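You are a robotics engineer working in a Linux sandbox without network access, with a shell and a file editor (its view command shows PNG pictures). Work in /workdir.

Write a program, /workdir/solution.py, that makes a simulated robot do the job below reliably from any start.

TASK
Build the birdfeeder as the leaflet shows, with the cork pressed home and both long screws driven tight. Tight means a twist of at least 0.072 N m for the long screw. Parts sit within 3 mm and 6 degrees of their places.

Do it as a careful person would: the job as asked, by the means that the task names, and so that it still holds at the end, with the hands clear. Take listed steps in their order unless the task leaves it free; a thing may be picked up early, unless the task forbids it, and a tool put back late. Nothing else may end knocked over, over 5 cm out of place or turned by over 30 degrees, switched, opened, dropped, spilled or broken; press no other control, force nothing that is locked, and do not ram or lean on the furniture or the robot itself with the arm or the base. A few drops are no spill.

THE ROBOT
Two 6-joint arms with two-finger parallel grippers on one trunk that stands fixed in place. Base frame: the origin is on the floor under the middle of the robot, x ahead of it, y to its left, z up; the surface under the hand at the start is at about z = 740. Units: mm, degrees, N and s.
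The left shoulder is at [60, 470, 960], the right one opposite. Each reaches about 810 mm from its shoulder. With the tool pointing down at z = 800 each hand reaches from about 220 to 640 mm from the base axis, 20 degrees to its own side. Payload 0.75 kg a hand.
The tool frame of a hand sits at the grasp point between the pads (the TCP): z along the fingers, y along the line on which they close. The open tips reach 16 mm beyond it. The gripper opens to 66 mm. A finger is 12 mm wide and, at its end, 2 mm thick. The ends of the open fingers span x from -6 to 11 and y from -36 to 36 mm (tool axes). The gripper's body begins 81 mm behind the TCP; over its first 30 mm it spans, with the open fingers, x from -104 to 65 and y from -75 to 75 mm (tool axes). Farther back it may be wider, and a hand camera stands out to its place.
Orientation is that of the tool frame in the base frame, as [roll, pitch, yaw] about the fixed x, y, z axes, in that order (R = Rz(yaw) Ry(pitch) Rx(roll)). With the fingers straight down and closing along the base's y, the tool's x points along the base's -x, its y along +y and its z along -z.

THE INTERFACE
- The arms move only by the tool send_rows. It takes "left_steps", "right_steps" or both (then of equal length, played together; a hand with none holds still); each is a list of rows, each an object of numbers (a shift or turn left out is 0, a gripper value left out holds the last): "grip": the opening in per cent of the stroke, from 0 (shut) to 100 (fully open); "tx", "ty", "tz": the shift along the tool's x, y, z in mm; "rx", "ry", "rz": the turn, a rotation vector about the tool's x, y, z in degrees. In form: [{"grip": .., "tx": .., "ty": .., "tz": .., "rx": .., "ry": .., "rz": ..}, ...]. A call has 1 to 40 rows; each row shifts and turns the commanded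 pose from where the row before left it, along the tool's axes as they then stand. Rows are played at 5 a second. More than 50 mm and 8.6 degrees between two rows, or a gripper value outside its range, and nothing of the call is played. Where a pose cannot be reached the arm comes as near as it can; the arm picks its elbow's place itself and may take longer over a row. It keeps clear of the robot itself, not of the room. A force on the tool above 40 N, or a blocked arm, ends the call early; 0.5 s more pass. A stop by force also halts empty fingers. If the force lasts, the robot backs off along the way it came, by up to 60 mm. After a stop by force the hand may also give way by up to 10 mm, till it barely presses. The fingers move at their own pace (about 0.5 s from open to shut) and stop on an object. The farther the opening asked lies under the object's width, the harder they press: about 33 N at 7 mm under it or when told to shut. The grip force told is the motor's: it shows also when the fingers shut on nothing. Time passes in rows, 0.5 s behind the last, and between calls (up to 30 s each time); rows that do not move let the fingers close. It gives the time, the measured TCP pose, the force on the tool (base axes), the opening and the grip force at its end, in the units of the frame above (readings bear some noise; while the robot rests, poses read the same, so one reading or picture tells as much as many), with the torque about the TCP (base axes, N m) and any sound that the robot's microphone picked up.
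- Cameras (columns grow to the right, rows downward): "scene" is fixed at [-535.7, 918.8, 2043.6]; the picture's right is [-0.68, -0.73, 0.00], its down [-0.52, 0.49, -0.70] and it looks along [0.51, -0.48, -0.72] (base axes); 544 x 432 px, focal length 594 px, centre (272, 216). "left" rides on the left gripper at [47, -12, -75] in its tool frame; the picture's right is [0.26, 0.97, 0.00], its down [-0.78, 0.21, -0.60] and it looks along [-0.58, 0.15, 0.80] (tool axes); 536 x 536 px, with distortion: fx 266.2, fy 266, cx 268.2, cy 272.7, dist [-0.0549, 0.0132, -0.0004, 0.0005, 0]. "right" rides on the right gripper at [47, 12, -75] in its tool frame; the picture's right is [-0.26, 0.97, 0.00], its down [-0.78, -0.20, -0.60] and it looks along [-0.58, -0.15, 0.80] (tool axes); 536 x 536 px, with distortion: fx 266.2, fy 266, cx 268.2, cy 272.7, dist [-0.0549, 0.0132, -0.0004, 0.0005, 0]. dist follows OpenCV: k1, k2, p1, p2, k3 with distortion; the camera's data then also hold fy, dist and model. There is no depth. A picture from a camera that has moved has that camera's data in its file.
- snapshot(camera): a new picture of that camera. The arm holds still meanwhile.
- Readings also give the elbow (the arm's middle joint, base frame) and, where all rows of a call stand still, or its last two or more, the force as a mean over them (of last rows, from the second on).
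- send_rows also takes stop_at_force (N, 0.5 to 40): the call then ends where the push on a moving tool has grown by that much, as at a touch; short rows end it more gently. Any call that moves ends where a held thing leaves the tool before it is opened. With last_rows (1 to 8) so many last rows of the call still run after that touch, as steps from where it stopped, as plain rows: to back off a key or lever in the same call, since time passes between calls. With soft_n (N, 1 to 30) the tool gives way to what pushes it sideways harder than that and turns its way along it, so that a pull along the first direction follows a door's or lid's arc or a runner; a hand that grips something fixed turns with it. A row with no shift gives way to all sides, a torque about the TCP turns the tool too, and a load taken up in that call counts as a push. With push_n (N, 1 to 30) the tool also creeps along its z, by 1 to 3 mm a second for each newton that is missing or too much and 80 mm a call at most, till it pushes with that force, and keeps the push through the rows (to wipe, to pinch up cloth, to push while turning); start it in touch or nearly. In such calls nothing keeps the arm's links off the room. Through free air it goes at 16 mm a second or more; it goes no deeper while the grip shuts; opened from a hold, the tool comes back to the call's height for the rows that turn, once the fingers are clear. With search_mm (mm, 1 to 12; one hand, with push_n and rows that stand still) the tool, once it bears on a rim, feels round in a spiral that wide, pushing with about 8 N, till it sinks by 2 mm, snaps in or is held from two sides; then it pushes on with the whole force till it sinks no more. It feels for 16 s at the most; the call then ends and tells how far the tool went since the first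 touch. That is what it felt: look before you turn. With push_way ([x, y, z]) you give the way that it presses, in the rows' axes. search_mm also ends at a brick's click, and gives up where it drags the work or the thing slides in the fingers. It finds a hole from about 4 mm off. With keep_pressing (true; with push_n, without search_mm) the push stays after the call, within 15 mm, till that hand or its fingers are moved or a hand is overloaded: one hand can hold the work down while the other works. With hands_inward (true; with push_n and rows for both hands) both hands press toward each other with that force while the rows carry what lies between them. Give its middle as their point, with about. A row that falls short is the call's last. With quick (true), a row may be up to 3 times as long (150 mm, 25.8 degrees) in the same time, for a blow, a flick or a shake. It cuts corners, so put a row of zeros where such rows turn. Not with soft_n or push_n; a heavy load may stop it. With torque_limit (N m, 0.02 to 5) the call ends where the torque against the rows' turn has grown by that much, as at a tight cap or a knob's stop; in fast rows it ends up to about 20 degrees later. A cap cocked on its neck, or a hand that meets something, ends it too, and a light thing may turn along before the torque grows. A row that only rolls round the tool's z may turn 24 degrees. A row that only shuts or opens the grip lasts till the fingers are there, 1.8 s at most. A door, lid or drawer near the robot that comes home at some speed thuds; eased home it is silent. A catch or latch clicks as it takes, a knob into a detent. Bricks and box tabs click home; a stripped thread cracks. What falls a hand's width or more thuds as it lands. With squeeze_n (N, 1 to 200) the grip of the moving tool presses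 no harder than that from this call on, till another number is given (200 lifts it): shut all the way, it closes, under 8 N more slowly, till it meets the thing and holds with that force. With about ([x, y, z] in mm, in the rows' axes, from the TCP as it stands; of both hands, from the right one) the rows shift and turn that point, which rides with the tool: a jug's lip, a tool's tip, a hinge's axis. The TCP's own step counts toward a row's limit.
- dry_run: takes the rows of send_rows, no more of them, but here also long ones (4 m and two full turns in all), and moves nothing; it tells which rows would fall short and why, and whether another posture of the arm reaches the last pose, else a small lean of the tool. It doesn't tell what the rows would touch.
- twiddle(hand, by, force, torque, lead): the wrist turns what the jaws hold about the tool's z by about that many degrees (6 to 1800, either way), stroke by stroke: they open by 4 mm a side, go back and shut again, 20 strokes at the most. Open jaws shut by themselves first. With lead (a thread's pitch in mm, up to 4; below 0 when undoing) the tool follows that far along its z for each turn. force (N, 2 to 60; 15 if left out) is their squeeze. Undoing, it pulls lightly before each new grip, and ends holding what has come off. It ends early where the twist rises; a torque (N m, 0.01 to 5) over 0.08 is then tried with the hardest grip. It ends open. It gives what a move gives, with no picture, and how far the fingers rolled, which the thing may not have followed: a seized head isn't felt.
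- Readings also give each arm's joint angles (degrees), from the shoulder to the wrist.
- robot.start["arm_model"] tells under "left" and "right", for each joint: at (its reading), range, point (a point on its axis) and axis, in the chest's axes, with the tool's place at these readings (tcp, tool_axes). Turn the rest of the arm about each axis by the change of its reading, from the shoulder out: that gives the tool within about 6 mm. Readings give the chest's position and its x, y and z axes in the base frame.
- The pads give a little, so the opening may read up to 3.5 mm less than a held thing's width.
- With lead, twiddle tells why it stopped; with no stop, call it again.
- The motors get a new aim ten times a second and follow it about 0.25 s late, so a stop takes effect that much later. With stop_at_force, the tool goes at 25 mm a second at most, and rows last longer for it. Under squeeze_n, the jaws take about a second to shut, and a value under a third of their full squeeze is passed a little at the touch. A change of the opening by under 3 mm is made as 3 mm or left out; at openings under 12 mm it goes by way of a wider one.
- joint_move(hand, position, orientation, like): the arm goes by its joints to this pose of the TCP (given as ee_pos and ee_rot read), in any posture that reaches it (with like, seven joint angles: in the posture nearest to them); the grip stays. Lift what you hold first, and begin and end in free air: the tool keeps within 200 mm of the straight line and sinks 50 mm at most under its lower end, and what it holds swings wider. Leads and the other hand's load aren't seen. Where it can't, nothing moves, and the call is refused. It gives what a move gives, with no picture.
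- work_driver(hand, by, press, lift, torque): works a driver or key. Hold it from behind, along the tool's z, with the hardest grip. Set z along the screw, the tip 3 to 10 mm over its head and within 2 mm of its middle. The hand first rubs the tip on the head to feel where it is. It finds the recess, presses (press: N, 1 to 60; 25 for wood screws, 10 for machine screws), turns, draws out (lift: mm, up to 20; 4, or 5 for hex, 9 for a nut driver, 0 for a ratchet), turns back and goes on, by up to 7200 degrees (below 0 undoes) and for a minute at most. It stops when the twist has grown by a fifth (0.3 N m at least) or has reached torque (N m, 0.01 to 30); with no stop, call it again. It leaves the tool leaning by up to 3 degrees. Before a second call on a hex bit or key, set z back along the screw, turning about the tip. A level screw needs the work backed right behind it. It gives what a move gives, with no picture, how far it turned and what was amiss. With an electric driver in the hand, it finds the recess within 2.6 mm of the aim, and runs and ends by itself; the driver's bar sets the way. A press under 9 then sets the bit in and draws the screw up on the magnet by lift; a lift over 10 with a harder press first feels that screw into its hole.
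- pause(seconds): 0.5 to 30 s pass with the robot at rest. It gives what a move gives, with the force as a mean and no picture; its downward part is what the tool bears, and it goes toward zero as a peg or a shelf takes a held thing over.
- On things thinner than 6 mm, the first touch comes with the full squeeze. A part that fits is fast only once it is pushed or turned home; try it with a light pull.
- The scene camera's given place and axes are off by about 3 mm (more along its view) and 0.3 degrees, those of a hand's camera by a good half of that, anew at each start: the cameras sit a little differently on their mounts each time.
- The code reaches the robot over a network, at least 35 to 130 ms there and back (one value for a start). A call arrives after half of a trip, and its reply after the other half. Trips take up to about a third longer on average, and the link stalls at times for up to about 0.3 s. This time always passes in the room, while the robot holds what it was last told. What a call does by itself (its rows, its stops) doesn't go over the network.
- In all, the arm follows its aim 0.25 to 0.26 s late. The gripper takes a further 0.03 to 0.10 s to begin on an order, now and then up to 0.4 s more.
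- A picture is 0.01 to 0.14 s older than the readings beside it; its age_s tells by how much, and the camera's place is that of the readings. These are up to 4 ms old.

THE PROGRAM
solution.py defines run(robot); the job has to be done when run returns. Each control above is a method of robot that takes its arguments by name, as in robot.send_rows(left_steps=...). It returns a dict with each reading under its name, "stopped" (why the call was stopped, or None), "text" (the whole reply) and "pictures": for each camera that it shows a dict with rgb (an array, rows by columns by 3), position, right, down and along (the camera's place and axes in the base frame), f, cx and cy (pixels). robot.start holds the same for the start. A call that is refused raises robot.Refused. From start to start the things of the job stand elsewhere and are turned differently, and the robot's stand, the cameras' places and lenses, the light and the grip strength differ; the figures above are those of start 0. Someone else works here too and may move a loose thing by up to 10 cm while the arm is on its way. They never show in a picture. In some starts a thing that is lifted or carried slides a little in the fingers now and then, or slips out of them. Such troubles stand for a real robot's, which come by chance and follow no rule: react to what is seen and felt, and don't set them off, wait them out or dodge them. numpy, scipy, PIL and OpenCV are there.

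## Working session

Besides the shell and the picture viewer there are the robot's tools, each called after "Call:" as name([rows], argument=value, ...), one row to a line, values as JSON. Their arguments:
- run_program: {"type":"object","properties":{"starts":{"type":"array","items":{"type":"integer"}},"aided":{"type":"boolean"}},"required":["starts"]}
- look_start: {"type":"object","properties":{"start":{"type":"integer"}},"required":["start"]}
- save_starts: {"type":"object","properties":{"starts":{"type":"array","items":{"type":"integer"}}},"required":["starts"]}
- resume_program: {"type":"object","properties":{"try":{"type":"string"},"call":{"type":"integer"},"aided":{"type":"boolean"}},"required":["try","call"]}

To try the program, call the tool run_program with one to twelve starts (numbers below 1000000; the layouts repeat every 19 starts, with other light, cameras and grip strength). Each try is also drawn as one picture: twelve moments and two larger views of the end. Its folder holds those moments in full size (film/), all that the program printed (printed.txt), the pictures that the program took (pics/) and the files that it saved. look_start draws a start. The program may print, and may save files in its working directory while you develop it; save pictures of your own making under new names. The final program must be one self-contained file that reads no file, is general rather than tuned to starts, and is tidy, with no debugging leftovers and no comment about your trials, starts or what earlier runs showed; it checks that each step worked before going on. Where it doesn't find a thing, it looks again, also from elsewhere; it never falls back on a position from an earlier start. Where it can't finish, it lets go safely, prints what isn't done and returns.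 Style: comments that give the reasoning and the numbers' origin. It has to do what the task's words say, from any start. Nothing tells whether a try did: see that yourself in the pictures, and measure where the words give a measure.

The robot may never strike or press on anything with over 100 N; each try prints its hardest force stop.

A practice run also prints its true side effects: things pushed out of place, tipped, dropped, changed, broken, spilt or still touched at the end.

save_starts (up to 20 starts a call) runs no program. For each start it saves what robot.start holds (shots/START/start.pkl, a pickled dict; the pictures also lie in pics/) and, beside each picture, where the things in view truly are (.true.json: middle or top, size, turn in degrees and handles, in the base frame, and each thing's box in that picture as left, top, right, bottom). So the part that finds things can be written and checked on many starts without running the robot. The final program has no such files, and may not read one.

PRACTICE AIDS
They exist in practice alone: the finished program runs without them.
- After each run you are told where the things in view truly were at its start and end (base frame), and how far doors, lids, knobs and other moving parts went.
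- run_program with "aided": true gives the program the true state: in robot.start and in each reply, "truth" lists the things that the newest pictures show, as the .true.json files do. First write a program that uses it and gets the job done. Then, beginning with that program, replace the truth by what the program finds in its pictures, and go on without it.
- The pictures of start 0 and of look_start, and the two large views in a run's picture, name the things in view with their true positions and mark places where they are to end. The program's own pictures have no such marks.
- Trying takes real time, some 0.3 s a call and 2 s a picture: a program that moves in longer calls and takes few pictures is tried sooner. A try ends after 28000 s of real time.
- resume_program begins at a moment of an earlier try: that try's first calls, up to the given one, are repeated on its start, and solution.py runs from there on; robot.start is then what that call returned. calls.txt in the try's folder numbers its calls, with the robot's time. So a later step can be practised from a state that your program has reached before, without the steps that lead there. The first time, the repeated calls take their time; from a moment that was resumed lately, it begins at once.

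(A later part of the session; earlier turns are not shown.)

```bash
cd /workdir && cat src/d_arm.py src/f_hand.py
```

```text
# ----------------------------------------------------------------------------
# Belief: one Kalman filter over the arms' hidden errors and the poses of all things.
# ----------------------------------------------------------------------------
class Belief:
    """Each member owns a block of the state and has locate(): its pose in the room, and how a change
    of the state twists that pose (in the room's axes)."""
    SIZE = 204  # two arms of 30 numbers, and up to 24 things of 6

    def __init__(self):
        self.P = np.zeros((self.SIZE, self.SIZE))
        self.members, self.used = [], 0

    def enter(self, member, deviations):
        member.block = slice(self.used, self.used + len(deviations))
        self.used += len(deviations)
        self.members.append(member)
        self.reset(member.block, deviations)

    def reset(self, block, deviations):
        self.P[block, :] = self.P[:, block] = 0
        self.loosen(block, deviations)

    def loosen(self, block, deviations):
        self.P[block, block] += np.diag(np.square(deviations)) if np.ndim(deviations) == 1 else deviations

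    def state(self):
        return self.P.copy(), [member.estimate() for member in self.members]

    def restore(self, state):
        self.P = state[0].copy()
        for member, estimate in zip(self.members, state[1]):
            member.estimate(estimate)

    def relative(self, a, b):
        """b's pose in a's frame (the room's if a is None), and how the state twists it in b's own axes."""
        T, J = b.locate()
        Ta, Ja = a.locate() if a else (np.eye(4), 0)
        return inv(Ta) @ T, adjoint(inv(T)) @ (J - Ja)

    def doubt(self, a, b):
        G = self.relative(a, b)[1]
        return G @ self.P @ G.T

    def learn(self, a, b, T, weight, pull=0.0):
        """Takes in that b's pose in a's frame is T, twisted by what solves weight @ twist = pull."""
        total = np.zeros(self.SIZE)
        for _ in range(3):
            now, G = self.relative(a, b)
            PG = self.P @ G.T
            gain = PG @ np.linalg.inv(np.eye(6) + weight @ G @ PG)
            step = gain @ (pull + weight @ (to_twist(inv(now) @ T) + G @ total)) - total
            total += step
            for member in self.members:
                member.nudge(step[member.block])
            if np.abs((G @ step)[3:]).max() < 0.3 * DEG:
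                break
        self.P -= gain @ weight @ PG.T
        self.P = (self.P + self.P.T) / 2


class Thing:
    """Its pose is kept in its parent's frame: the room (None), a hand, or the thing that it sits in."""

    def __init__(self, belief, kind, T, deviations, parent=None):
        self.belief, self.kind, self.shape, self.T, self.parent = belief, kind, kind.shape, T, parent
        self.seat = None     # its place in the base's frame, once it sits there
        self.lost = False
        belief.enter(self, deviations)

    def nudge(self, step):
        if step.any():
            self.T = self.T @ from_twist(step)

    def estimate(self, T=None):
        self.T = self.T if T is None else T
        return self.T

    def carriers(self):
        """Itself, and all that it rests in."""
        return [self] + (self.parent.carriers() if isinstance(self.parent, Thing) else [self.parent])

    def missing(self):
        return any(isinstance(carrier, Thing) and carrier.lost for carrier in self.carriers())

    def pose(self):
        return self.parent.pose() @ self.T if self.parent else self.T

    def locate(self):
        T, J = self.parent.locate() if self.parent else (np.eye(4), np.zeros((6, Belief.SIZE)))
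        T = T @ self.T
        J[:, self.block] += adjoint(T)
        return T, J

    def pass_to(self, parent, deviations):
        """Changes the parent and keeps the pose, which the change disturbs by about the deviations."""
        self.T, G = self.belief.relative(parent, self)
        P = self.belief.P
        P[self.block, :] = G @ P
        P[:, self.block] = P @ G.T
        self.parent = parent
        self.belief.loosen(self.block, deviations)

    def put(self, parent, T, deviations):
        self.parent, self.T = parent, T
        self.belief.reset(self.block, deviations)


# ----------------------------------------------------------------------------
# The arms. Link lengths and joint ranges are those of robot.start["arm_model"].
# ----------------------------------------------------------------------------
UPPER_ARM, FOREARM, WRIST = np.array([60.0, 0, 300]), 300.0, 199.8
LOWEST, HIGHEST = np.array([-175, -104, 2, -175, 8, -175]), np.array([175, 70, 178, 175, 126, 175])
REACH = 594.0  # of 606: closer to the stretched arm the elbow swings far for every millimetre
TIP = np.array([3.5, 0, 16])  # the middle of the fingers' ends
OPENING = 66.0

# The gripper in the tool frame, from the task's figures and from its outline in the hand cameras.
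# A finger's y counts outward from its pad.
FINGER = ([(x, y, 16) for x in (-1.2, 8.7) for y in (0, 1.5)] + [(-23, 5.5, -53), (-23, 27, -53), (20, 5, -37), (20, 22, -37)],
          [(x, y, z) for x, z in ((19, -42), (26, -45), (28, -52), (20, -75), (-30, -75), (-30, -64), (-23, -53))
           for y in (6.5, 26.5)])
GRIPPER_BODY = [box(-38, 28, -76, 76, -108, -75, False), box(-40, 30, -25, 25, -170, -108, False),
                box(-120, -40, -26, 26, -146, -89, False)]

# The stand's table-like top as the robot keeps clear of it, and each arm's turret on it.
STAND = Shape([box(-100, 175, -700, 700, 770, 837, False)] + [drum(95, 2, 837, 1000, (60, s * 470)) for s in SIGNS])


def rotation_y(a):
    c, s = math.cos(a), math.sin(a)
    return np.array([[c, 0, s], [0, 1, 0], [-s, 0, c]])


def rotation_z(a):
    c, s = math.cos(a), math.sin(a)
    return np.array([[c, -s, 0], [s, c, 0], [0, 0, 1]])


class Arm:
    """q holds the six joint angles as they are read. The true arm differs by `error`: an offset and a
    scale error at each joint, a twist of the arm on its stand, one of the camera on the hand, and a
    small twist of the hand that changes with the posture and stands for everything else."""
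    WANDER = spread(0.3, 0.04)
    DEVIATIONS = np.r_[0.7, 0.7, 0.7, 2.5, 2.5, 2.5, [0.12] * 6, spread(4, 0.2), spread(1.5, 0.2), WANDER]

    def __init__(self, belief, name, start):
        self.belief, self.name, self.side = belief, name, 1 if name == 'left' else -1
        self.shoulder = np.array([60.0, 470.0 * self.side, 960.0])
        self.error = np.zeros(30)
        belief.enter(self, self.DEVIATIONS)
        self.held, self.shapes = None, {}
        self.q = self.solve(self.reading(start), strict=False)
        self.width = start[name + '_grip_width']
        self.mount = inv(self.reading(start)) @ given_pose(start['pictures'][name])
        self.lens = Lens(start['pictures'][name])

    def reading(self, reply):
        axes = Rotation.from_euler('xyz', reply[self.name + '_ee_rot'], degrees=True).as_matrix()
        return pose(reply[self.name + '_ee_pos'], axes)

    def links(self, q):
        """The ideal arm: its tool pose, and a point and the axis of each joint."""
        a = np.asarray(q) * DEG
        turret = rotation_z(-self.side * a[0])
        fore = turret @ rotation_y(a[1] + a[2])
        rolled = fore @ rotation_z(-self.side * a[3])
        hand = rolled @ rotation_y(a[4]) @ rotation_z(-self.side * a[5])
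        elbow = self.shoulder + turret @ rotation_y(a[1]) @ UPPER_ARM
        wrist = elbow + FOREARM * fore[:, 2]
        points = np.array([self.shoulder, self.shoulder, elbow, wrist, wrist, wrist])
        axes = np.array([-self.side * EZ, turret[:, 1], turret[:, 1], -self.side * fore[:, 2], rolled[:, 1],
                         -self.side * hand[:, 2]])
        return pose(wrist + WRIST * hand[:, 2], hand), points, axes

    def solve(self, T, strict=True):
        """The ideal arm's joint angles, elbow up; None where the wrist is out of reach."""
        x, y, z = T[:3, 3] - WRIST * T[:3, 2] - self.shoulder
        span, upper = math.sqrt(x * x + y * y + z * z), math.hypot(60, 300)
        if strict and not 120 < span < REACH:
            return None
        azimuth, slope = math.atan2(y, x), math.atan2(math.hypot(x, y), z)
        lower = slope - math.acos(min(1, (upper ** 2 + span ** 2 - FOREARM ** 2) / (2 * upper * span))) - math.atan2(60, 300)
        fore = slope + math.acos(min(1, (FOREARM ** 2 + span ** 2 - upper ** 2) / (2 * FOREARM * span)))
        R = (rotation_z(azimuth) @ rotation_y(fore)).T @ T[:3, :3]
        return np.array([-self.side * azimuth, lower, fore - lower, -self.side * math.atan2(R[1, 2], R[0, 2]),
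                         math.acos(np.clip(R[2, 2], -1, 1)), -self.side * math.atan2(R[2, 1], -R[2, 0])]) / DEG

    def footing(self):
        return pose(self.shoulder) @ from_twist(self.error[12:18]) @ pose(-self.shoulder)

    def bent(self, q):
        return q + self.error[:6] + self.error[6:12] * q / 100

    def pose(self, q=None):
        """Where the tool truly is."""
        return self.footing() @ self.links(self.bent(self.q if q is None else q))[0] @ from_twist(self.error[24:])

    def joints_for(self, T, margin=3.0):
        """The readings at which the tool truly is at T, or None."""
        q = self.solve(inv(self.footing()) @ T @ inv(from_twist(self.error[24:])))
        if q is None:
            return None
        q = (q - self.error[:6]) / (1 + self.error[6:12] / 100)
        return q if (q > LOWEST + margin).all() and (q < HIGHEST - margin).all() and abs(q[3]) < 120 else None

    def locate(self, q=None):
        q = self.q if q is None else q
        _, points, axes = self.links(self.bent(q))
        T, footing = self.pose(q), self.footing()
        joints = adjoint(footing) @ np.c_[np.cross(points, axes), axes].T * DEG
        J = np.zeros((6, Belief.SIZE))
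        J[:, self.block] = np.c_[joints, joints * q / 100, adjoint(footing @ pose(self.shoulder)), np.zeros((6, 6)), adjoint(T)]
        return T, J

    def camera_on_hand(self):
        return self.mount @ from_twist(self.error[18:24])

    def nudge(self, step):
        self.error += step

    def estimate(self, error=None):
        self.error = self.error if error is None else error.copy()
        return self.error.copy()

    def moved_to(self, q):
        """What was learnt of the posture's own error fades over some 40 degrees of joint travel."""
        keep = math.exp(-np.linalg.norm(q - self.q) / 40)
        block = slice(self.block.stop - 6, self.block.stop)
        self.error[24:] *= keep
        self.belief.P[block, :] *= keep
        self.belief.P[:, block] *= keep
        self.belief.loosen(block, self.WANDER * math.sqrt(1 - keep ** 2))
        self.q = q

    def fingers(self, width):
        return [np.array(points) * (1, s, 1) + (0, s * width / 2, 0) for s in SIGNS for points in FINGER]

    def gripper(self, width=None):
        width = int(round(self.width if width is None else width))
        if width not in self.shapes:
            camera = box(28, 65, -12 * self.side - 14, -12 * self.side + 14, -98, -67, False)
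            self.shapes[width] = Shape([Hull(points) for points in self.fingers(width)] + GRIPPER_BODY + [camera])
        return self.shapes[width]

    def load(self):
        return [(self.held.shape, self.held.T)] if self.held else []

    def bones(self, q):
        """Points along the upper arm, forearm and wrist; the links are some 40 mm thick around them."""
        T, points, _ = self.links(self.bent(q))
        return np.vstack([np.linspace(points[1], points[2], 6)[2:], np.linspace(points[2], points[3], 11)[1:],
                          apply(T, (0, 0, -165))])


# ----------------------------------------------------------------------------
# Driving an arm.
# ----------------------------------------------------------------------------
class Trouble(Exception):
    """A step did not work out; it may be tried again."""


DOWN = np.diag([-1.0, 1, -1])
FAST, STEADY, SLOW = 34.0, 12.0, 3.0  # mm a row


def facing(yaw, pitch=0.0, roll=0.0):
    """Tool axes: fingers down, camera looking along the yaw; the pitch swings the fingers that way."""
    return turn(EZ, yaw) @ turn(EY, -pitch) @ turn(EX, roll) @ DOWN


def size_of(step):
    """A step's length in mm, where the 8.6 degrees allowed to a row count as its 50 mm."""
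    twist = to_twist(step)
    return max(np.linalg.norm(twist[:3]), np.linalg.norm(twist[3:]) / DEG * 50 / 8.6)


class Hand(Arm):
    """Each joint is a spring with friction. It trails its aim by a sag, in proportion to gravity's
    torque, and by a band in the direction of travel. Both are added to the aims beforehand; the
    figures are from slow moves to and fro. A millimetre of scatter on each axis remains. A third of it
    belongs to the posture: that share of each free move's error goes into the trim."""
    SAG = np.array([0, 0.16, 0.17, 0.8, 0.31, 0])           # degrees per N m
    BAND = np.array([0.28, 0.12, 0.43, 0.12, 0.11, 0.32])   # degrees; the shoulder's grows with its load

    trim = np.zeros(3)

    def __init__(self, bench, name):
        super().__init__(bench.belief, name, bench.robot.start)
        self.bench, self.grasp = bench, None
        self.aim = None                                      # the commanded pose, while it is known

    def lag(self, q, way):
        T, points, axes = self.links(q)
        weights = [((points[1] + points[2]) / 2, 0.8, 2), ((points[2] + points[3]) / 2, 0.6, 3), (apply(T, (0, 0, -120)), 0.9, 6)]
        if self.held:
            weights.append((apply(T @ self.held.T, self.held.shape.middle), self.held.kind.mass, 6))
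        torque = np.zeros(6)
        for at, mass, joints in weights:
            arm = at - points[:joints]
            torque[:joints] += 9.81e-3 * mass * (axes[:joints, 1] * arm[:, 0] - axes[:joints, 0] * arm[:, 1])
        return (self.BAND + np.r_[0, 0.09 * abs(torque[1]), np.zeros(4)]) * way - self.SAG * torque

    def aim_for(self, q, way=0):
        return shifted(self.links(q + self.lag(q, way))[0], self.trim)

    def grip_of(self, width):
        return float(np.clip(width / OPENING * 100, 0, 100))

    def send(self, rows, **options):
        return self.bench.call('send_rows', **{self.name + '_steps': rows}, **options)

    def resume(self):
        """Makes the commanded pose known: rows only tell changes, a joint move tells the pose itself."""
        aim = self.aim_for(self.q)
        self.bench.call('joint_move', hand=self.name, position=aim[:3, 3].tolist(), like=np.insert(self.q, 2, 0).tolist(),
                        orientation=Rotation.from_matrix(aim[:3, :3]).as_euler('xyz', degrees=True).tolist())
        self.aim = aim

    def play(self, aims, width=None, **options):
        """Sends the commanded poses as rows. A stop, by force or because a held thing is lost, is trouble."""
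        rows = []
        for aim in aims:
            for left in range(math.ceil(size_of(inv(self.aim) @ aim) / 48 + 1e-9), 0, -1):
                twist = to_twist(inv(self.aim) @ aim) / left
                rows.append(dict(zip(('tx', 'ty', 'tz', 'rx', 'ry', 'rz'), np.r_[twist[:3], twist[3:] / DEG].tolist())))
                self.aim = self.aim @ from_twist(twist)
        if width is not None:
            rows[0]['grip'] = self.grip_of(width)
        for first in range(0, len(rows), 40):
            reply = self.send(rows[first:first + 40], **options)
            if reply['stopped']:
                self.aim = self.reading(reply)
                raise Trouble(f"the {self.name} arm was stopped: {reply['stopped']}")

    def run(self, rows, width=None, touch=False):
        """Plays joint angles, a row each. The last row takes the band away again, or the joints would creep on."""
        if self.aim is None:
            self.resume()
        self.trim = self.trim * math.exp(-np.linalg.norm(rows[-1] - self.q) / 30)
        way, aims = np.zeros(6), []
        for before, q in zip([self.q, *rows], rows):
            way = np.clip(way + (q - before) / 0.08, -1, 1)
            aims.append(self.aim_for(q, way))
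        self.play(aims + [aims[-1]] * 2 + [self.aim_for(rows[-1])], width)
        if not touch:
            self.trim = self.trim + np.clip((self.links(rows[-1])[0] - self.links(self.q)[0])[:3, 3], -3, 3) / 3

    def follow(self, path, speed, width=None, touch=False):
        """Runs along joint waypoints, easing in and out."""
        path = np.vstack([self.q, path])
        poses = [self.links(q)[0] for q in path]
        steps = [max(size_of(inv(a) @ b), 5 * np.abs(dq).max()) for a, b, dq in zip(poses, poses[1:], np.diff(path, axis=0))]
        length = np.r_[0, np.cumsum(steps)]
        t = np.linspace(0, 1, 3 + math.ceil(1.5 * length[-1] / speed))[1:]
        self.run(np.stack([np.interp(length[-1] * t * t * (3 - 2 * t), length, joint) for joint in path.T], 1), width, touch)

    def trace(self, poses):
        """Goes slowly from pose to pose, with a row's rest at each so that no corner is cut."""
        rows = [self.q]
        for start, goal in zip([self.pose(), *poses], poses):
            count = 2 if np.linalg.norm((goal - start)[:2, 3]) < 3 else 3
            twist = to_twist(inv(start) @ goal)
            rows += [self.joints_for(start @ from_twist(twist * min(k / count, 1)), 1.0) for k in range(1, count + 2)]
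        if any(q is None for q in rows):
            raise Trouble(f'the {self.name} arm cannot reach')
        self.run(rows[1:], touch=True)

    def straight(self, start, goal, margin=1.0):
        """Joint waypoints along a straight line of the true tool, or None."""
        twist = to_twist(inv(start) @ goal)
        count = 1 + int(size_of(from_twist(twist)) / 12)
        path = [self.joints_for(start @ from_twist(twist * (k + 1) / count), margin) for k in range(count)]
        return None if any(q is None for q in path) else path

    def standoff(self, T, by):
        """The pose drawn back along the fingers and, where that is out of reach, toward the camera's side."""
        poses = (T @ pose((aside, 0, -by)) for aside in (0, 10, 20, 40, 70) if aside < by)
        return next((back for back in poses if self.joints_for(back) is not None), None)

    def go(self, goal, speed=STEADY, width=None, touch=False):
        path = None if goal is None else self.straight(self.pose(), goal)
        if path is None:
            raise Trouble(f'the {self.name} arm cannot reach')
        self.follow(path, speed, width, touch)

    def firm_way(self):
        """The way to aim so that the springy joints press straight down, in the tool's axes."""
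        T, points, axes = self.links(self.q)
        moves = np.cross(axes, apply(T, TIP) - points)
        return T[:3, :3].T @ unit(-(self.SAG * moves[:, 2]) @ moves)

    def withdraw(self, by):
        """A shift in the tool's axes, after a call that has moved the commanded pose by itself."""
        self.aim = None
        self.send([dict(zip(('tx', 'ty', 'tz'), (by / 3).tolist()))] * 3)

    def open_to(self, width):
        reply = self.send([{'grip': self.grip_of(width)}])
        return reply[self.name + '_grip_width']
```

```bash
cd /workdir && cat src/l_moves.py
```

```text
# ----------------------------------------------------------------------------
# Setting a held part in. Seats leave half a millimetre of play and the arms scatter by more, so a
# part goes in as by hand: tilted and off to one side, one corner first, which then slides to the
# seat's wall and leads the rest. The arm's springiness keeps the forces at a few newtons.
# ----------------------------------------------------------------------------
# For each kind: its long axis, the height below which it is safely in, and its poses over the seat as
# (shift along, shift across at the low end and at the high end, height of each end, roll in degrees).
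STROKES = {
    WEDGE: (EX, 3.8, ((3, 2.5, 2.5, 12, 19, 3), (3, 2.5, 2.5, 5.5, 12.5, 3), (-3, 2.5, 2.5, 5.5, 12.5, 3),
                      (-2, 2.5, 2.5, 2, 2, 3), (-1, -3, -3, 2, 2, 3), (0, 0, 0, 0, 0, 0))),
    PERCH: (EX, 5.0, ((3.5, 0, 0, 13, 22, 0), (3.5, 0, 0, 4, 13, 0), (-3.5, 0, 0, 4, 13, 0), (-2, 0, 0, 1, 2, 0),
                      (0, 0, 0, 0, 0, 0))),
    GABLE: (EY, 3.0, ((3, 2.5, 2.5, 12, 19.5, 3), (3, 2.5, 2.5, 6, 13.5, 3), (3, -3, -3, 5.5, 13, 3),
                      (-3, -1, -1, 5, 12.5, 1.5), (-2, 0, 0, 2, 4, 0), (0, 0, 0, -2, -2, 0))),
    # A gable tips before the pane slides up its shoulder. So each end passes over the groove's outer lip
    # (70 mm), meets the higher inner one (72 mm) and goes down; had it been too high, it slides in downhill.
    PANE: (EX, 63.0, ((3, 3, 3, 75, 85, 0), (3, 3, 3, 71, 81, 0), (3, -4, -4, 70.7, 80.7, 0), (3, -3, -3, 66, 76, 0),
                      (3, 2.5, 2.5, 65.5, 75.5, 0), (-2.5, 0, 3, 63, 75, 0), (-2.5, 0, 3, 62, 71, 0), (-2.5, 0, -4, 62, 70.7, 0),
                      (-2, 0, -3, 61, 66, 0), (-2, 0, 2.5, 60, 65.5, 0), (0, 0, 0, 57, 57, 0))),
}


def offset(T, wanted):
    """How a pose lies against the wanted one: the shift in the room's axes, and the turn in degrees."""
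    return T[:3, 3] - wanted[:3, 3], to_twist(T @ inv(wanted))[3:] / DEG


def misfit(shape, T, wanted):
    """The largest shift of the shape's lowest corners, along each of the wanted pose's axes."""
    foot = shape.corners[shape.corners[:, 2] < shape.corners[:, 2].min() + 7]
    return np.abs(apply(inv(wanted) @ T, foot) - foot).max(0)


class Approach:
    """A held thing over its seat, which is given in the pose that frame() tells; the supports are the
    things that this pose rests on. Where it can, the other hand comes to watch from the side."""

    def __init__(self, handling, hand, goal, frame, supports):
        self.handling, self.hand, self.thing, self.goal = handling, hand, hand.held, goal
        self.frame, self.supports = frame, supports
        bench, watcher = handling.bench, handling.bench.other(hand)
        hover, lowest = self.tool(self.over(goal.entry + HOVER)), self.tool(self.over(goal.short))
        postures = [None if T is None else hand.joints_for(T)
                    for T in (hover, lowest, hand.standoff(lowest, hand.grasp.depth + 45))]
        bench.make_way(hand, postures)
        bench.travel(hand, postures[0])
        T = self.over(goal.entry + 3)
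        nearest = min(supports[1:] or supports, key=lambda support: np.linalg.norm((support.pose() - T)[:3, 3]))
        points = watch_points(bench, hand, self.thing, T, nearest, [q for q in postures if q is not None])
        self.eyes = [hand, watcher] if bench.visit(watcher, points[:8]) else [hand]
        self.observe()

    def place(self, move=np.eye(4)):
        return self.frame() @ self.goal.seat @ move @ self.goal.likeness

    def over(self, height, aside=(0, 0)):
        return self.place(pose((*aside, height)))

    def tool(self, T):
        return T @ inv(self.thing.T)

    def height(self):
        return (self.thing.pose() - self.place())[2, 3]

    def miss(self, aside=(0, 0)):
        """How far the thing's tip, or the worse of its screw holes, is off its line."""
        points = [(s * GABLE_X * (self.thing.kind in (ROOF, HANGER)), 0, 0) for s in SIGNS]
        return np.linalg.norm((apply(self.thing.pose(), points) - apply(self.over(0, aside), points))[:, :2], axis=1).max()

    def observe(self):
        seen = self.handling.look(self.eyes, *self.supports, self.thing)
        note('  off', tw(inv(self.place()) @ self.thing.pose()), 'sd', sds(self.thing.belief.doubt(self.supports[0], self.thing)))  # DEV
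        if not seen:
            raise Trouble(f'the {self.thing.kind.name} does not show in the hand')

    def go(self, height, aside=(0, 0), speed=SLOW, touch=True):
        self.hand.go(self.tool(self.over(height, aside)), speed, touch=touch)
        note('  go', height, tw(inv(self.over(height)) @ self.thing.pose()))  # DEV

    def align(self, height, tolerance, aside=(0, 0)):
        """Up to three moves through free air, each of which also improves the hand's trim."""
        for _ in range(3):
            if abs(self.height() - height) < 2.5 and self.miss(aside) < tolerance:
                return
            self.go(height, aside, touch=False)

    def touched(self):
        """After a touch the base may have slid a little."""
        if self.supports[0].kind is BASE:
            self.thing.belief.loosen(self.supports[0].block, lying(BASE, 1.2, 0.6) * (1, 1, 0, 0, 0, 1))
        self.observe()

    def stroke(self, sign):
        axis, _, rows = STROKES[self.thing.kind]
        along, across, length = sign * axis, np.cross(EZ, axis), 2 * self.thing.shape.half @ axis
        poses = []
        for shift, low_y, high_y, low_z, high_z, roll in rows:
            low, high = across * low_y + EZ * low_z, across * high_y + EZ * high_z
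            axes = turn(np.cross(along, high - low), 1 / DEG / length) @ turn(np.cross(across, EZ), roll)
            poses.append(self.tool(self.place(pose(shift * along + (low + high) / 2, axes))))
        return poses

    def slide_in(self):
        """Either end may go first: the one that is easier on the arm, and the other after a failure."""
        hand, thing = self.hand, self.thing
        signs = sorted(SIGNS, key=lambda sign: strain(hand, self.stroke(sign)[0]))
        signs = [sign for sign in signs if strain(hand, self.stroke(sign)[0]) < 10] or signs[:1]
        for attempt in range(4):
            sign = signs[attempt % len(signs)]
            hand.go(self.stroke(sign)[0], STEADY / 2)
            self.observe()
            self.handling.settle(hand, lambda: self.stroke(sign)[0], 1.8, 2)
            hand.trace(self.stroke(sign)[1:])
            self.touched()
            if misfit(thing.shape, thing.pose(), self.over(min(self.height(), 0)))[2] < STROKES[thing.kind][1]:
                return
            hand.go(shifted(hand.pose(), (self.goal.entry + 8 - self.height()) * EZ), STEADY / 2, touch=True)
        raise Trouble(f'the {thing.kind.name} does not go in')

    def lay_on(self):
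        """Nothing guides roof and hanger along the ridge, and sliding them would tilt the gables. They are
        set down and lifted again till their holes are within the screws' play, 1.5 mm, of their line."""
        self.go(5, touch=False)
        self.observe()
        for attempt in range(8):
            tolerance = 1.4 + 0.1 * attempt
            self.align(4, tolerance)
            self.go(-2)
            if self.miss() < tolerance:
                self.touched()
                if self.miss() < tolerance + 0.2 and self.height() < 2.5:
                    return
        raise Trouble(f'the {self.thing.kind.name} does not lie true')

    def peck(self, top, bottom, tolerance=1.2):
        """Lowers a shaft from just over a hole's rim. Where it stops on the rim, it is lifted and tried
        again, later with its aim moved round by a millimetre."""
        for attempt in range(12):
            aside = (attempt > 2) * (0.7 + 0.05 * attempt) * np.array([math.cos(2.4 * attempt), math.sin(2.4 * attempt)])
            self.align(top, tolerance, aside)
            if attempt % 3 == 0:
                self.observe()
                self.align(top, tolerance, aside)
            self.go(bottom, aside)
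            if self.height() < bottom + 3:
                return
        raise Trouble(f'the {self.thing.kind.name} does not go in')

    def sink(self):
        """The rest of the way down a groove or hole, in steps that keep a jam's force under 25 N."""
        for height in np.linspace(self.height(), self.goal.short, 2 + int((self.height() - self.goal.short) / 25))[1:]:
            self.go(height, speed=STEADY / 2)
            if self.height() > height + 6:
                raise Trouble(f'the {self.thing.kind.name} sticks')

    def lower(self):
        kind, entry = self.thing.kind, self.goal.entry
        if kind in STROKES:
            self.slide_in()
            if kind is PANE:
                self.sink()
        elif kind in (ROOF, HANGER):
            self.lay_on()
        elif kind is CORK:
            self.peck(entry + 3, entry - 7, 2.0)
        else:
            self.peck(entry + 3, entry - 7)
            if kind is SCREW:
                # Under hanger and roof, 20 mm down, comes the gable's rim, which stands true on the base.
                self.frame = self.supports[0].pose
                self.peck(entry - 17, entry - 27)
            self.sink()


# ----------------------------------------------------------------------------
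# Handling: taking a thing, carrying it and letting go, each step checked by eye.
# ----------------------------------------------------------------------------
class Handling:
    def __init__(self, robot):
        self.bench = Bench(robot)
        self.survey = Survey(self.bench)
        self.belief, self.base = self.bench.belief, None

    def upset(self, thing):
        """The covariance of what may have befallen a thing unnoticed: a slide in the fingers, a tilt in its
        seat, a nudge on the table."""
        if thing.parent in self.bench.hands:
            return scatter_about(inv(thing.T) @ pose(thing.parent.grasp.contact), spread((3, 0.3, 3), (1.5, 5, 1.5)))
        if thing.seat is None:
            return np.diag(np.square(lying(thing.kind, 6, 4) if thing.parent is None else spread(2.5, 2)))
        if thing.kind in (GABLE, ROOF, HANGER):
            return np.diag(np.square(spread(0.3, (0.3, 3, 0.3)) if thing.kind is GABLE else lying(thing.kind, 3, 2)))
        return None

    def look(self, eyes, *things):
        """A picture from each of these hands. What a thing rests in is measured before it; tells whether the
        last thing was seen."""
        views = [self.bench.snap(hand) for hand in eyes]
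        order = [carrier for thing in things for carrier in reversed(thing.carriers()) if isinstance(carrier, Thing)]
        return {thing: self.bench.measure(views, thing, self.upset(thing)) for thing in dict.fromkeys(order)}[things[-1]]

    def settle(self, hand, target, tolerance, tries=3):
        """Small moves till the fingers' ends are within the tolerance of where target() has them."""
        for _ in range(tries):
            error = apply(hand.pose(), TIP) - apply(target(), TIP)
            note('  settle', error)  # DEV
            if np.linalg.norm(error / tolerance) < 1:
                return
            hand.go(target(), SLOW)

    def reach_for(self, hand, thing, grasp):
        """Brings the open fingers round the thing. False if it was not where the plan had it."""
        planned = thing.pose() @ grasp.T

        def target():
            return thing.pose() @ grasp.T

        def still_there():
            if not self.look([hand], thing):
                thing.lost = True
            shift, turned = offset(target(), planned)
            return not thing.lost and np.linalg.norm(shift) < 14 and np.linalg.norm(turned) < 9

        postures = [hand.joints_for(T) for T in (hand.standoff(planned, grasp.depth + LOOK), planned)]
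        self.bench.make_way(hand, postures)
        self.bench.travel(hand, postures[0], OPENING)
        if not still_there():
            return False
        hand.go(hand.standoff(target(), grasp.depth), width=grasp.opening)
        if not still_there():
            return False
        self.settle(hand, lambda: hand.standoff(target(), grasp.depth), (3, 3, 5))
        hand.go(target(), STEADY / 2)
        self.settle(hand, target, (2.5, 2.5, 1.2 if thing.kind in (WEDGE, PERCH, CORK, HANGER) else 2.5))
        return True

    def close_on(self, hand, thing, grasp):
        """The pads centre the thing and turn its faces to theirs."""
        width = hand.open_to(0)
        note('grip', thing.kind.name, width, tw(inv(grasp.T) @ inv(thing.pose()) @ hand.pose()))  # DEV
        if not grasp.holds(width):
            hand.open_to(grasp.opening)
            thing.lost = True
            raise Trouble(f'the grasp missed the {thing.kind.name}')
        contact = grasp.T @ pose(grasp.contact)
        thing.pass_to(hand, scatter_about(contact, spread((0.4, 3, 0.4), (3, 0.7, 4))))
        squared = adjoint(inv(contact))
        self.belief.learn(hand, thing, inv(grasp.T), squared.T @ np.diag(spread((30, 0.2, 30), (2, 30, 0.4)) ** -2.0) @ squared)
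        hand.held, hand.grasp, thing.seat = thing, grasp, None

    def take(self, hand, thing, grasp):
        if self.reach_for(hand, thing, grasp):
            self.close_on(hand, thing, grasp)
            hand.go(shifted(hand.pose(), thing.kind.lift * EZ), STEADY / 2, touch=True)
            self.look([hand], thing)

    def let_go(self, hand, parent, deviations):
        """The aim is first taken back to where the hand is, or it would spring forward as it opens."""
        thing, grasp = hand.held, hand.grasp
        hand.play([hand.aim_for(hand.q)])
        thing.pass_to(parent, deviations)
        hand.held = None
        hand.open_to(min(grasp.opening, grasp.size + 10))
        start = hand.pose()
        backs = [hand.standoff(start, grasp.depth + more) for more in (10, 25, 45)]
        hand.go(next((back for back in reversed(backs) if back is not None), None))
        hand.open_to(OPENING)

    def set_down(self, hand, goal):
        """Puts the held thing on the table."""
        thing = hand.held
        postures = [hand.joints_for(shifted(goal.T, height * EZ) @ inv(thing.T)) for height in (HOVER, 0)]
        self.bench.make_way(hand, postures)
        self.bench.travel(hand, postures[0])
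        self.look([hand], thing)
        hand.go(shifted(goal.T, -1.5 * EZ) @ inv(thing.T), STEADY / 2, touch=True)
        self.let_go(hand, None, spread(1, 1))
        T = thing.pose()
        thing.put(None, flat(*T[:2, 3], TABLE, yaw_of(T)) @ thing.kind.rests[0], lying(thing.kind, 3, 3))
        thing.lost = not self.look([hand], thing)

    def anchors(self, kind):
        """The seated parts that a part of that kind rests on or passes through."""
        kinds = {PANE: [GABLE], ROOF: [GABLE], CORK: [ROOF], HANGER: [ROOF], SCREW: [ROOF, HANGER]}.get(kind, [])
        return [thing for thing in self.bench.things if thing.kind in kinds and thing.seat is not None]

    def feeder(self, kind):
        """The base's pose as it counts for that kind. Roof and hanger lie loose and a little off: the cork
        goes with the roof, hanger and screws midway between all the holes that have to line up."""
        frames = [a.pose() @ inv(a.seat) for a in self.anchors(kind) if a.kind is not GABLE]
        frames += [self.base.pose()] * (kind is not CORK or not frames)
        ends = np.mean([apply(T, [(s * GABLE_X, 0, RIDGE) for s in SIGNS]) for T in frames], 0)
        return flat(*ends.mean(0)[:2], self.base.pose()[2, 3], heading(ends[1] - ends[0]))

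    def seat(self, hand, goal):
        """Sets the held part in, lets go, and looks whether it sits. The cork stands proud till it is
        pressed, and a screw till it is driven."""
        thing, kind = hand.held, hand.held.kind
        approach = Approach(self, hand, goal, lambda: self.feeder(kind), [self.base] + self.anchors(kind))
        approach.lower()
        wanted = inv(self.base.pose()) @ approach.place()
        self.let_go(hand, approach.supports[-1] if kind is CORK else self.base, spread(0.6, 0.5))
        if kind is SCREW:
            thing.put(self.base, shifted(wanted, 6 * EZ), spread((0.7, 0.7, 6), (0.5, 0.5, 0.1)))
        elif kind in STROKES:
            thing.put(self.base, wanted, spread((0.4, 0.4, 0.3), 0.3))
        seen = self.look(approach.eyes, *approach.supports, thing)
        miss = misfit(thing.shape, thing.pose(), approach.place())
        note('seated?', thing.kind.name, miss, tw(inv(self.base.pose() @ goal.seat @ goal.likeness) @ thing.pose()))  # DEV
        if not seen:
            thing.lost = True
        elif (miss < {CORK: (3, 3, 11), SCREW: (3, 3, 18)}.get(kind, 2.5)).all():
            thing.seat = goal.seat @ goal.likeness
```

```bash
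cd /workdir && cat src/m_job.py
```

```text
# ----------------------------------------------------------------------------
# The job.
# ----------------------------------------------------------------------------
# The base is where neither arm reaches all of it, so it is drawn near, with its ridge across the
# robot's front: there the left arm reaches both gables' seats and the right arm the roof's.
SITE = np.array([338.0, 30.0])
FOOTPRINT = Shape([box(-110, 110, -107.3, 107.3, 0, 28, False)], step=8)


class Job(Handling):
    def loose(self):
        return [t for t in self.bench.things if t.parent is None and t.kind in SEATS]

    def seats(self, kind, feeder=None):
        feeder = self.feeder(kind) if feeder is None else feeder
        taken = [t.seat for t in self.bench.of(kind) if t.seat is not None]
        free = [seat for seat in SEATS[kind] if all(np.linalg.norm((seat - other)[:3, 3]) > 10 for other in taken)]
        shorts = (22, 30, 40, 52) if kind is SCREW else (0,)
        return [Goal(feeder @ seat @ likeness, kind.entry, seat, likeness, short, short / 20)
                for seat in free for likeness in likenesses(kind) for short in shorts]

    def spots(self, thing, way=()):
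        """Free places on the table, off the base's way, from which a hand can later take the thing to its seat."""
        kind, at = thing.kind, thing.pose()[:2, 3]
        seats, onward = self.seats(kind, way[-1] if way else None), []
        for hand, grasp in itertools.product(self.bench.hands, grasps(kind)):
            cost = grasp.cost + min(strain(hand, shifted(seat.T @ grasp.T, (seat.entry + HOVER) * EZ)) for seat in seats)
            if cost < 8 and not grasp.rough:
                onward.append((cost, hand, grasp))
        onward = sorted(onward, key=lambda option: option[0])[:40]
        solids = self.bench.solids([thing]) + [(FOOTPRINT, T) for T in way]
        grid = [np.array([x, y]) for x in range(265, 581, 35) for y in range(-440, 521, 40)]
        goals = []
        for xy, yaw in itertools.product(grid, range(0, kind.symmetry, 45)):
            T = flat(*xy, TABLE, yaw) @ kind.rests[0]
            if all(gap(thing.shape, T, *solid, 25) >= 25 for solid in solids):
                later = min((cost + strain(hand, T @ grasp.T) for cost, hand, grasp in onward), default=0)
                goals.append(Goal(T, 0, cost=later + np.linalg.norm(xy - at) / 200 + (max(310 - xy[0], 0) / 40) ** 2))
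        goals.sort(key=lambda goal: goal.cost)
        return [Goal(goal.T @ likeness, 0, cost=goal.cost) for goal in goals[:120] for likeness in likenesses(kind)]

    def recover(self):
        """After trouble: notes what has left the fingers, and draws the hands back from what they touch."""
        for hand in self.bench.hands:
            thing = hand.held
            if thing and not hand.grasp.holds(hand.width):
                thing.pass_to(None, spread(10, 10))
                thing.lost, hand.held = True, None
            if self.bench.space(hand, postures=[]).room(hand.q, hand.width, hand.load()) < 10:
                hand.go(shifted(hand.pose(), 30 * EZ) if hand.held else hand.standoff(hand.pose(), 40), touch=True)

    def persist(self, what, done, step, tries=8):
        """Repeats a step, which goes on from however things then stand, till done() holds."""
        for _ in range(tries):
            if done():
                return
            checkpoint(self, what)  # DEV
            try:
                step()
            except Trouble as trouble:
                print(f'{what}: {trouble}')
                note('TROUBLE', what, trouble)  # DEV
                self.recover()
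        if not done():
            raise Trouble(f'gave up on {what}')

    def move(self, thing, goals):
        """Takes the thing, if it is not held yet, to one of the goals; False if no grasp serves for any."""
        chosen = plan(self.bench, thing, goals)
        if chosen:
            hand, grasp, goal = chosen
            if hand.held is None:
                self.take(hand, thing, grasp)
            if hand.held is thing:
                (self.set_down if goal.seat is None else self.seat)(hand, goal)
        return bool(chosen)

    def fit(self, kind):
        """Seats one more part of the kind; one that no grasp takes there directly goes by way of the table."""
        waiting = [t for t in self.bench.of(kind) if t.seat is None]
        thing = min(waiting, key=lambda t: -t.pose()[0, 3])

        def step():
            if thing.lost:
                self.survey.find_again(thing)
            if not self.move(thing, self.seats(kind)) and not self.move(thing, self.spots(thing)):
                raise Trouble('it is out of reach')

        self.persist(f'the {kind.name}', lambda: thing.seat is not None, step)

    def ways(self):
        """Ways for the base to a site, as (cost, poses, loose things in the way); the cheapest is returned."""
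        start, loose = self.base.pose(), self.loose()
        fixed = self.bench.solids(loose + [self.base])
        margins = [min(6, gap(FOOTPRINT, start, *solid) - 1) for solid in fixed]
        nearest = wrap(-90 - yaw_of(start), 180)
        options = []
        for dx, dy, turned, bend, (begin, end) in itertools.product(
                (-10, 0, 10, 25), range(-50, 31, 10), [nearest] + [nearest - math.copysign(180, nearest)] * (abs(nearest) > 50),
                ((0, 0), (0, -40), (0, 40), (-50, 0)), ((0, 1), (0, 0.5), (0.5, 1))[:3 if abs(nearest) > 15 else 1]):
            cost = (dx / 12) ** 2 + (dy / 20) ** 2 + abs(turned) / 60 + np.abs(bend).sum() / 80 + 0.3 * (end - begin < 1)
            options.append((cost, SITE + (dx, dy), turned, np.array(bend), begin, end))
        best = (math.inf, None, None)
        for cost, site, turned, bend, begin, end in sorted(options, key=lambda option: option[0]):
            if cost >= best[0]:
                break
            way = [flat(*start[:2, 3] + t * (site - start[:2, 3]) + 4 * t * (1 - t) * bend, TABLE,
                        yaw_of(start) + turned * np.clip((t - begin) / (end - begin), 0, 1)) for t in np.linspace(0, 1, 15)[1:]]
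            onward = [shifted(way[-1], -by * EY) for by in (70, 140)]
            if all(gap(FOOTPRINT, T, *solid, 6) >= margin for T in way[::-1] + onward for solid, margin in zip(fixed, margins)):
                blocking = [t for t in loose if any(gap(FOOTPRINT, T, t.shape, t.pose(), 12) < 12 for T in way)]
                cost += sum(1 if t.kind is WEDGE else 4 for t in blocking)
                if cost < best[0]:
                    best = (cost, way, blocking)
        if best[1] is None:
            raise Trouble('there is no free way for the base')
        note('way', best[0], best[1][-1][:2, 3], [t.kind.name for t in best[2]])  # DEV
        return best[1:]

    def drag(self, way):
        """Takes the base by a wall and slides it as far along the way as one grasp allows."""
        options = []
        for hand in self.bench.hands:
            planner = Planner(self.bench, hand, self.base)
            for grasp in grasps(BASE):
                strains = [strain(hand, T @ grasp.T) for T in [self.base.pose()] + way]
                joints = [hand.joints_for(T @ grasp.T) for T in [self.base.pose()] + way]
                count = next((k for k, q in enumerate(joints) if q is None or k and np.abs(q - joints[k - 1]).max() > 40), len(joints)) - 1
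                if count > 0:
                    # Pulled off its line of travel, the base twists in the fingers.
                    lever = np.cross(unit(way[-1][:3, 3] - self.base.pose()[:3, 3]), self.base.pose()[:3, :3] @ grasp.T[:3, 3])[2]
                    cost = grasp.cost + max(strains[:count + 1]) + (lever / 50) ** 2 + (len(way) - count) + 8 * (count < len(way))
                    options.append((cost, planner, grasp, count))
        best, least = None, math.inf
        for cost, planner, grasp, count in sorted(options, key=lambda option: option[0]):
            if cost < least:
                last = way[count - 1] @ grasp.T
                cost += planner.taking(grasp) + planner.crowding(
                    planner.after, [(T @ grasp.T, grasp.opening, ()) for T in way[count - 1::-3]]
                    + [(planner.hand.standoff(last, grasp.depth + 10), grasp.opening, ())])
            if cost < least:
                best, least = (planner.hand, grasp, count), cost
        if best is None:
            raise Trouble('the base is out of reach')
        hand, grasp, count = best
        note('drag', hand.name, least, grasp.T[:3, 3], count)  # DEV
        self.bench.make_way(hand, [hand.joints_for(T @ grasp.T) for T in way[count - 1::-3]])
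        if self.reach_for(hand, self.base, grasp):
            self.close_on(hand, self.base, grasp)
            hand.held = None
            try:
                path = [hand.joints_for(T @ inv(self.base.T), 1.0) for T in way[:count]]
                hand.follow([q for q in path if q is not None], STEADY, touch=True)
            finally:
                hand.held = self.base
                self.let_go(hand, None, spread(1, 1))
                T = self.base.pose()
                self.base.put(None, flat(*T[:2, 3], TABLE, yaw_of(T)), lying(BASE, 4, 3))
            self.base.lost = not self.look([hand], self.base)
            note('dragged', self.base.T[:3, 3], yaw_of(self.base.T))  # DEV

    def base_near(self):
        T = self.base.pose()
        dx, dy = T[:2, 3] - SITE
        return not self.base.lost and -18 < dx < 32 and -58 < dy < 38 and abs(wrap(yaw_of(T) + 90, 180)) < 7

    def bring_base(self):
        def step():
            if self.base.lost:
                self.survey.find_again(self.base)
            for thing in self.bench.things:
                if thing.lost:
                    self.survey.find_again(thing)
            way, blocking = self.ways()
            blocking = [hand.held for hand in self.bench.hands if hand.held] + sorted(blocking, key=lambda t: t.kind is not WEDGE)
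            if not blocking:
                self.drag(way)
            elif not (blocking[0].kind is WEDGE and self.move(blocking[0], self.seats(WEDGE))):
                if not self.move(blocking[0], self.spots(blocking[0], way)):
                    raise Trouble(f'the {blocking[0].kind.name} is in the way and out of reach')

        self.persist('the base', self.base_near, step, 14)

    def touch(self, thing, touches, shove=np.zeros(3)):
        """Brings the fingers' ends to the best of some poses at the thing, from which they can also go on
        by the shove. Returns that hand and pose, or None if the thing was not where it was thought."""
        options = [(touch.cost + max(strain(hand, shifted(thing.pose() @ touch.T, by)) for by in (shove, 20 * EZ)), hand, touch)
                   for hand in self.bench.hands if hand.held is None for touch in touches]
        planners, best, least = {hand: Planner(self.bench, hand, thing) for hand in self.bench.hands}, None, 60.0
        for cost, hand, touch in sorted(options, key=lambda option: option[0]):
            if cost < least:
                poses = [shifted(thing.pose() @ touch.T, share * shove) for share in (0.33, 0.67, 1)]
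                cost += planners[hand].taking(touch) + planners[hand].crowding(planners[hand].after, [(T, touch.opening, ()) for T in poses])
            if cost < least:
                best, least = (hand, touch), cost
        if best is None:
            raise Trouble(f'the {thing.kind.name} is out of reach')
        note('touch', best[0].name, least, tw(inv(DOWN_T) @ best[1].T)[3:])  # DEV
        self.bench.make_way(best[0], [best[0].joints_for(shifted(thing.pose() @ best[1].T, shove))])
        return best if self.reach_for(best[0], thing, best[1]) else None

    def press_cork(self):
        """It snaps as it goes home. Should it not, the press is made harder and the eye has to tell."""
        (cork,), (roof,) = self.bench.of(CORK), self.bench.of(ROOF)
        touches = [Grasp((0, 0, 26 + 5 * abs(math.sin(pitch * DEG))), yaw, pitch, 0, 14, 14, 12, cost=(pitch / 12) ** 2)
                   for yaw in range(0, 360, 30) for pitch in range(-30, 31, 10)]
        presses = []

        def home():
            return presses and cork.T[2, 3] < 31.6 and ('snap' in self.bench.heard or len(presses) > 2)

        def step():
            hand, touch = self.touch(cork, touches) or (None, None)
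            if hand:
                way = hand.firm_way()
                for force in (16, 30):
                    if 'snap' not in self.bench.heard or not presses:
                        presses.append(hand.send([{}] * 10, push_n=force, push_way=way.tolist()))
                        note('press', force, presses[-1]['stopped'], presses[-1][hand.name + '_force'], tw(inv(cork.pose() @ touch.T) @ hand.pose()))  # DEV
                hand.withdraw(-25 * way)
                self.belief.loosen(cork.block, spread((1, 1, 3), (3, 3, 0.1)))
                hand.go(hand.standoff(hand.pose(), 30), width=OPENING)
                self.look([hand], cork)
                note('pressed', cork.T[:3, 3], tw(inv(roof.seat) @ roof.T))  # DEV

        self.persist('pressing the cork', home, step, 4)

    def heads(self, screw, shove=np.zeros(3)):
        """The driver's poses on the screw's head."""
        head = flat(*apply(screw.pose(), (0, 0, SCREW_LENGTH)) + shove)
        return [Goal(head @ flat(0, 0, 0, yaw), 0, np.eye(4), flat(0, 0, 0, yaw)) for yaw in range(0, 360, 30)]

    def short_of_reach(self):
        """How far the feeder has to go to the right for the right arm to stand the driver on both screws."""
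        hand, grasp = self.bench.right, grasps(DRIVER)[0]
        for by in range(0, 300, 5):
            hovers = [[shifted(goal.T @ grasp.T, HOVER * EZ) for goal in self.heads(screw, -by * EY)] for screw in self.bench.of(SCREW)]
            if all(min(strain(hand, T) for T in poses) < 1.5 for poses in hovers):
                return by
        raise Trouble('the driver cannot reach the screws')

    def push_feeder(self):
        """Both open fingers push low on the end wall, which keeps the feeder straight."""
        def step():
            end = math.copysign(1, self.base.pose()[1, 0])
            touches = [Grasp((end * 119, 0, 14), 90 + 90 * end * s, s * pitch, 0, OPENING, OPENING, 20, cost=-2)
                       for s in SIGNS for pitch in (35, 45, 55)]
            distance = self.short_of_reach() + 12
            shove = -end * self.base.pose()[:3, 0]
            hand, touch = self.touch(self.base, touches, (distance + 7) * shove) or (None, None)
            if hand:
                start = self.base.pose()
                try:
                    hand.go(shifted(start @ touch.T, (distance + 7) * shove), STEADY / 2, touch=True)
                finally:
                    gone = max((hand.pose() - start @ touch.T)[:3, 3] @ shove - 7, 0)
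                    self.base.put(None, shifted(start, gone * shove), lying(BASE, 4, 3))
                hand.go(hand.standoff(hand.pose(), 75))
                self.base.lost = not self.look([hand], self.base)
                note('pushed', self.base.T[:3, 3], yaw_of(self.base.T))  # DEV

        self.persist('pushing the feeder', lambda: self.short_of_reach() == 0, step, 4)

    def drive(self, screw):
        driver, = self.bench.of(DRIVER)

        def step():
            chosen = plan(self.bench, driver, self.heads(screw))
            if chosen is None:
                raise Trouble('the driver cannot reach')
            hand, grasp, goal = chosen
            if hand.held is None:
                self.take(hand, driver, grasp)
            if hand.held is driver:
                approach = Approach(self, hand, goal, lambda: flat(*apply(screw.pose(), (0, 0, SCREW_LENGTH))), [self.base, screw])
                approach.align(6, 1.2)
                approach.observe()
                approach.align(6, 1.2)
                reply = self.bench.call('work_driver', hand=hand.name, by=7200, press=12, torque=0.1)
                note('drive', reply['text'][:400])  # DEV
                hand.withdraw(hand.pose()[:3, :3].T @ EZ * 20)
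                self.belief.loosen(screw.block, spread((0.5, 0.5, 6), 0.1))
                approach.touched()
                note('screw', tw(inv(screw.seat) @ screw.T))  # DEV
                if (screw.T - screw.seat)[2, 3] < 1.2:
                    self.tight.append(screw)

        self.persist('driving a screw', lambda: screw in self.tight, step, 5)

    def put_driver_back(self, home):
        (driver,), (block,) = self.bench.of(DRIVER), self.bench.of(DRIVER_BLOCK)

        def step():
            hand = driver.parent
            Approach(self, hand, Goal(block.pose() @ home, DRIVER.entry, home), block.pose, [block]).lower()
            self.let_go(hand, block, spread(0.6, 0.5))

        self.persist('putting the driver back', lambda: driver.parent is block, step, 4)

    def build(self):
        if self.base is None:  # DEV
            self.survey.take_stock()
        self.base = self.survey.base
        if not any(t.seat is not None and t.kind is not WEDGE for t in self.bench.things):  # DEV
            self.bring_base()
        for kind in SEATS:
            while any(t.seat is None for t in self.bench.of(kind)):
                self.fit(kind)
            if kind is CORK and not any(t.seat is not None for t in self.bench.of(HANGER)):
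                self.press_cork()
        self.push_feeder()
        driver, = self.bench.of(DRIVER)
        if not hasattr(self, 'home'):  # DEV
            self.home, self.tight = driver.T, []
        for screw in sorted(self.bench.of(SCREW), key=lambda screw: screw.pose()[1, 3]):
            self.drive(screw)
        self.put_driver_back(self.home)
        for hand in self.bench.hands:
            self.bench.park(hand)
```

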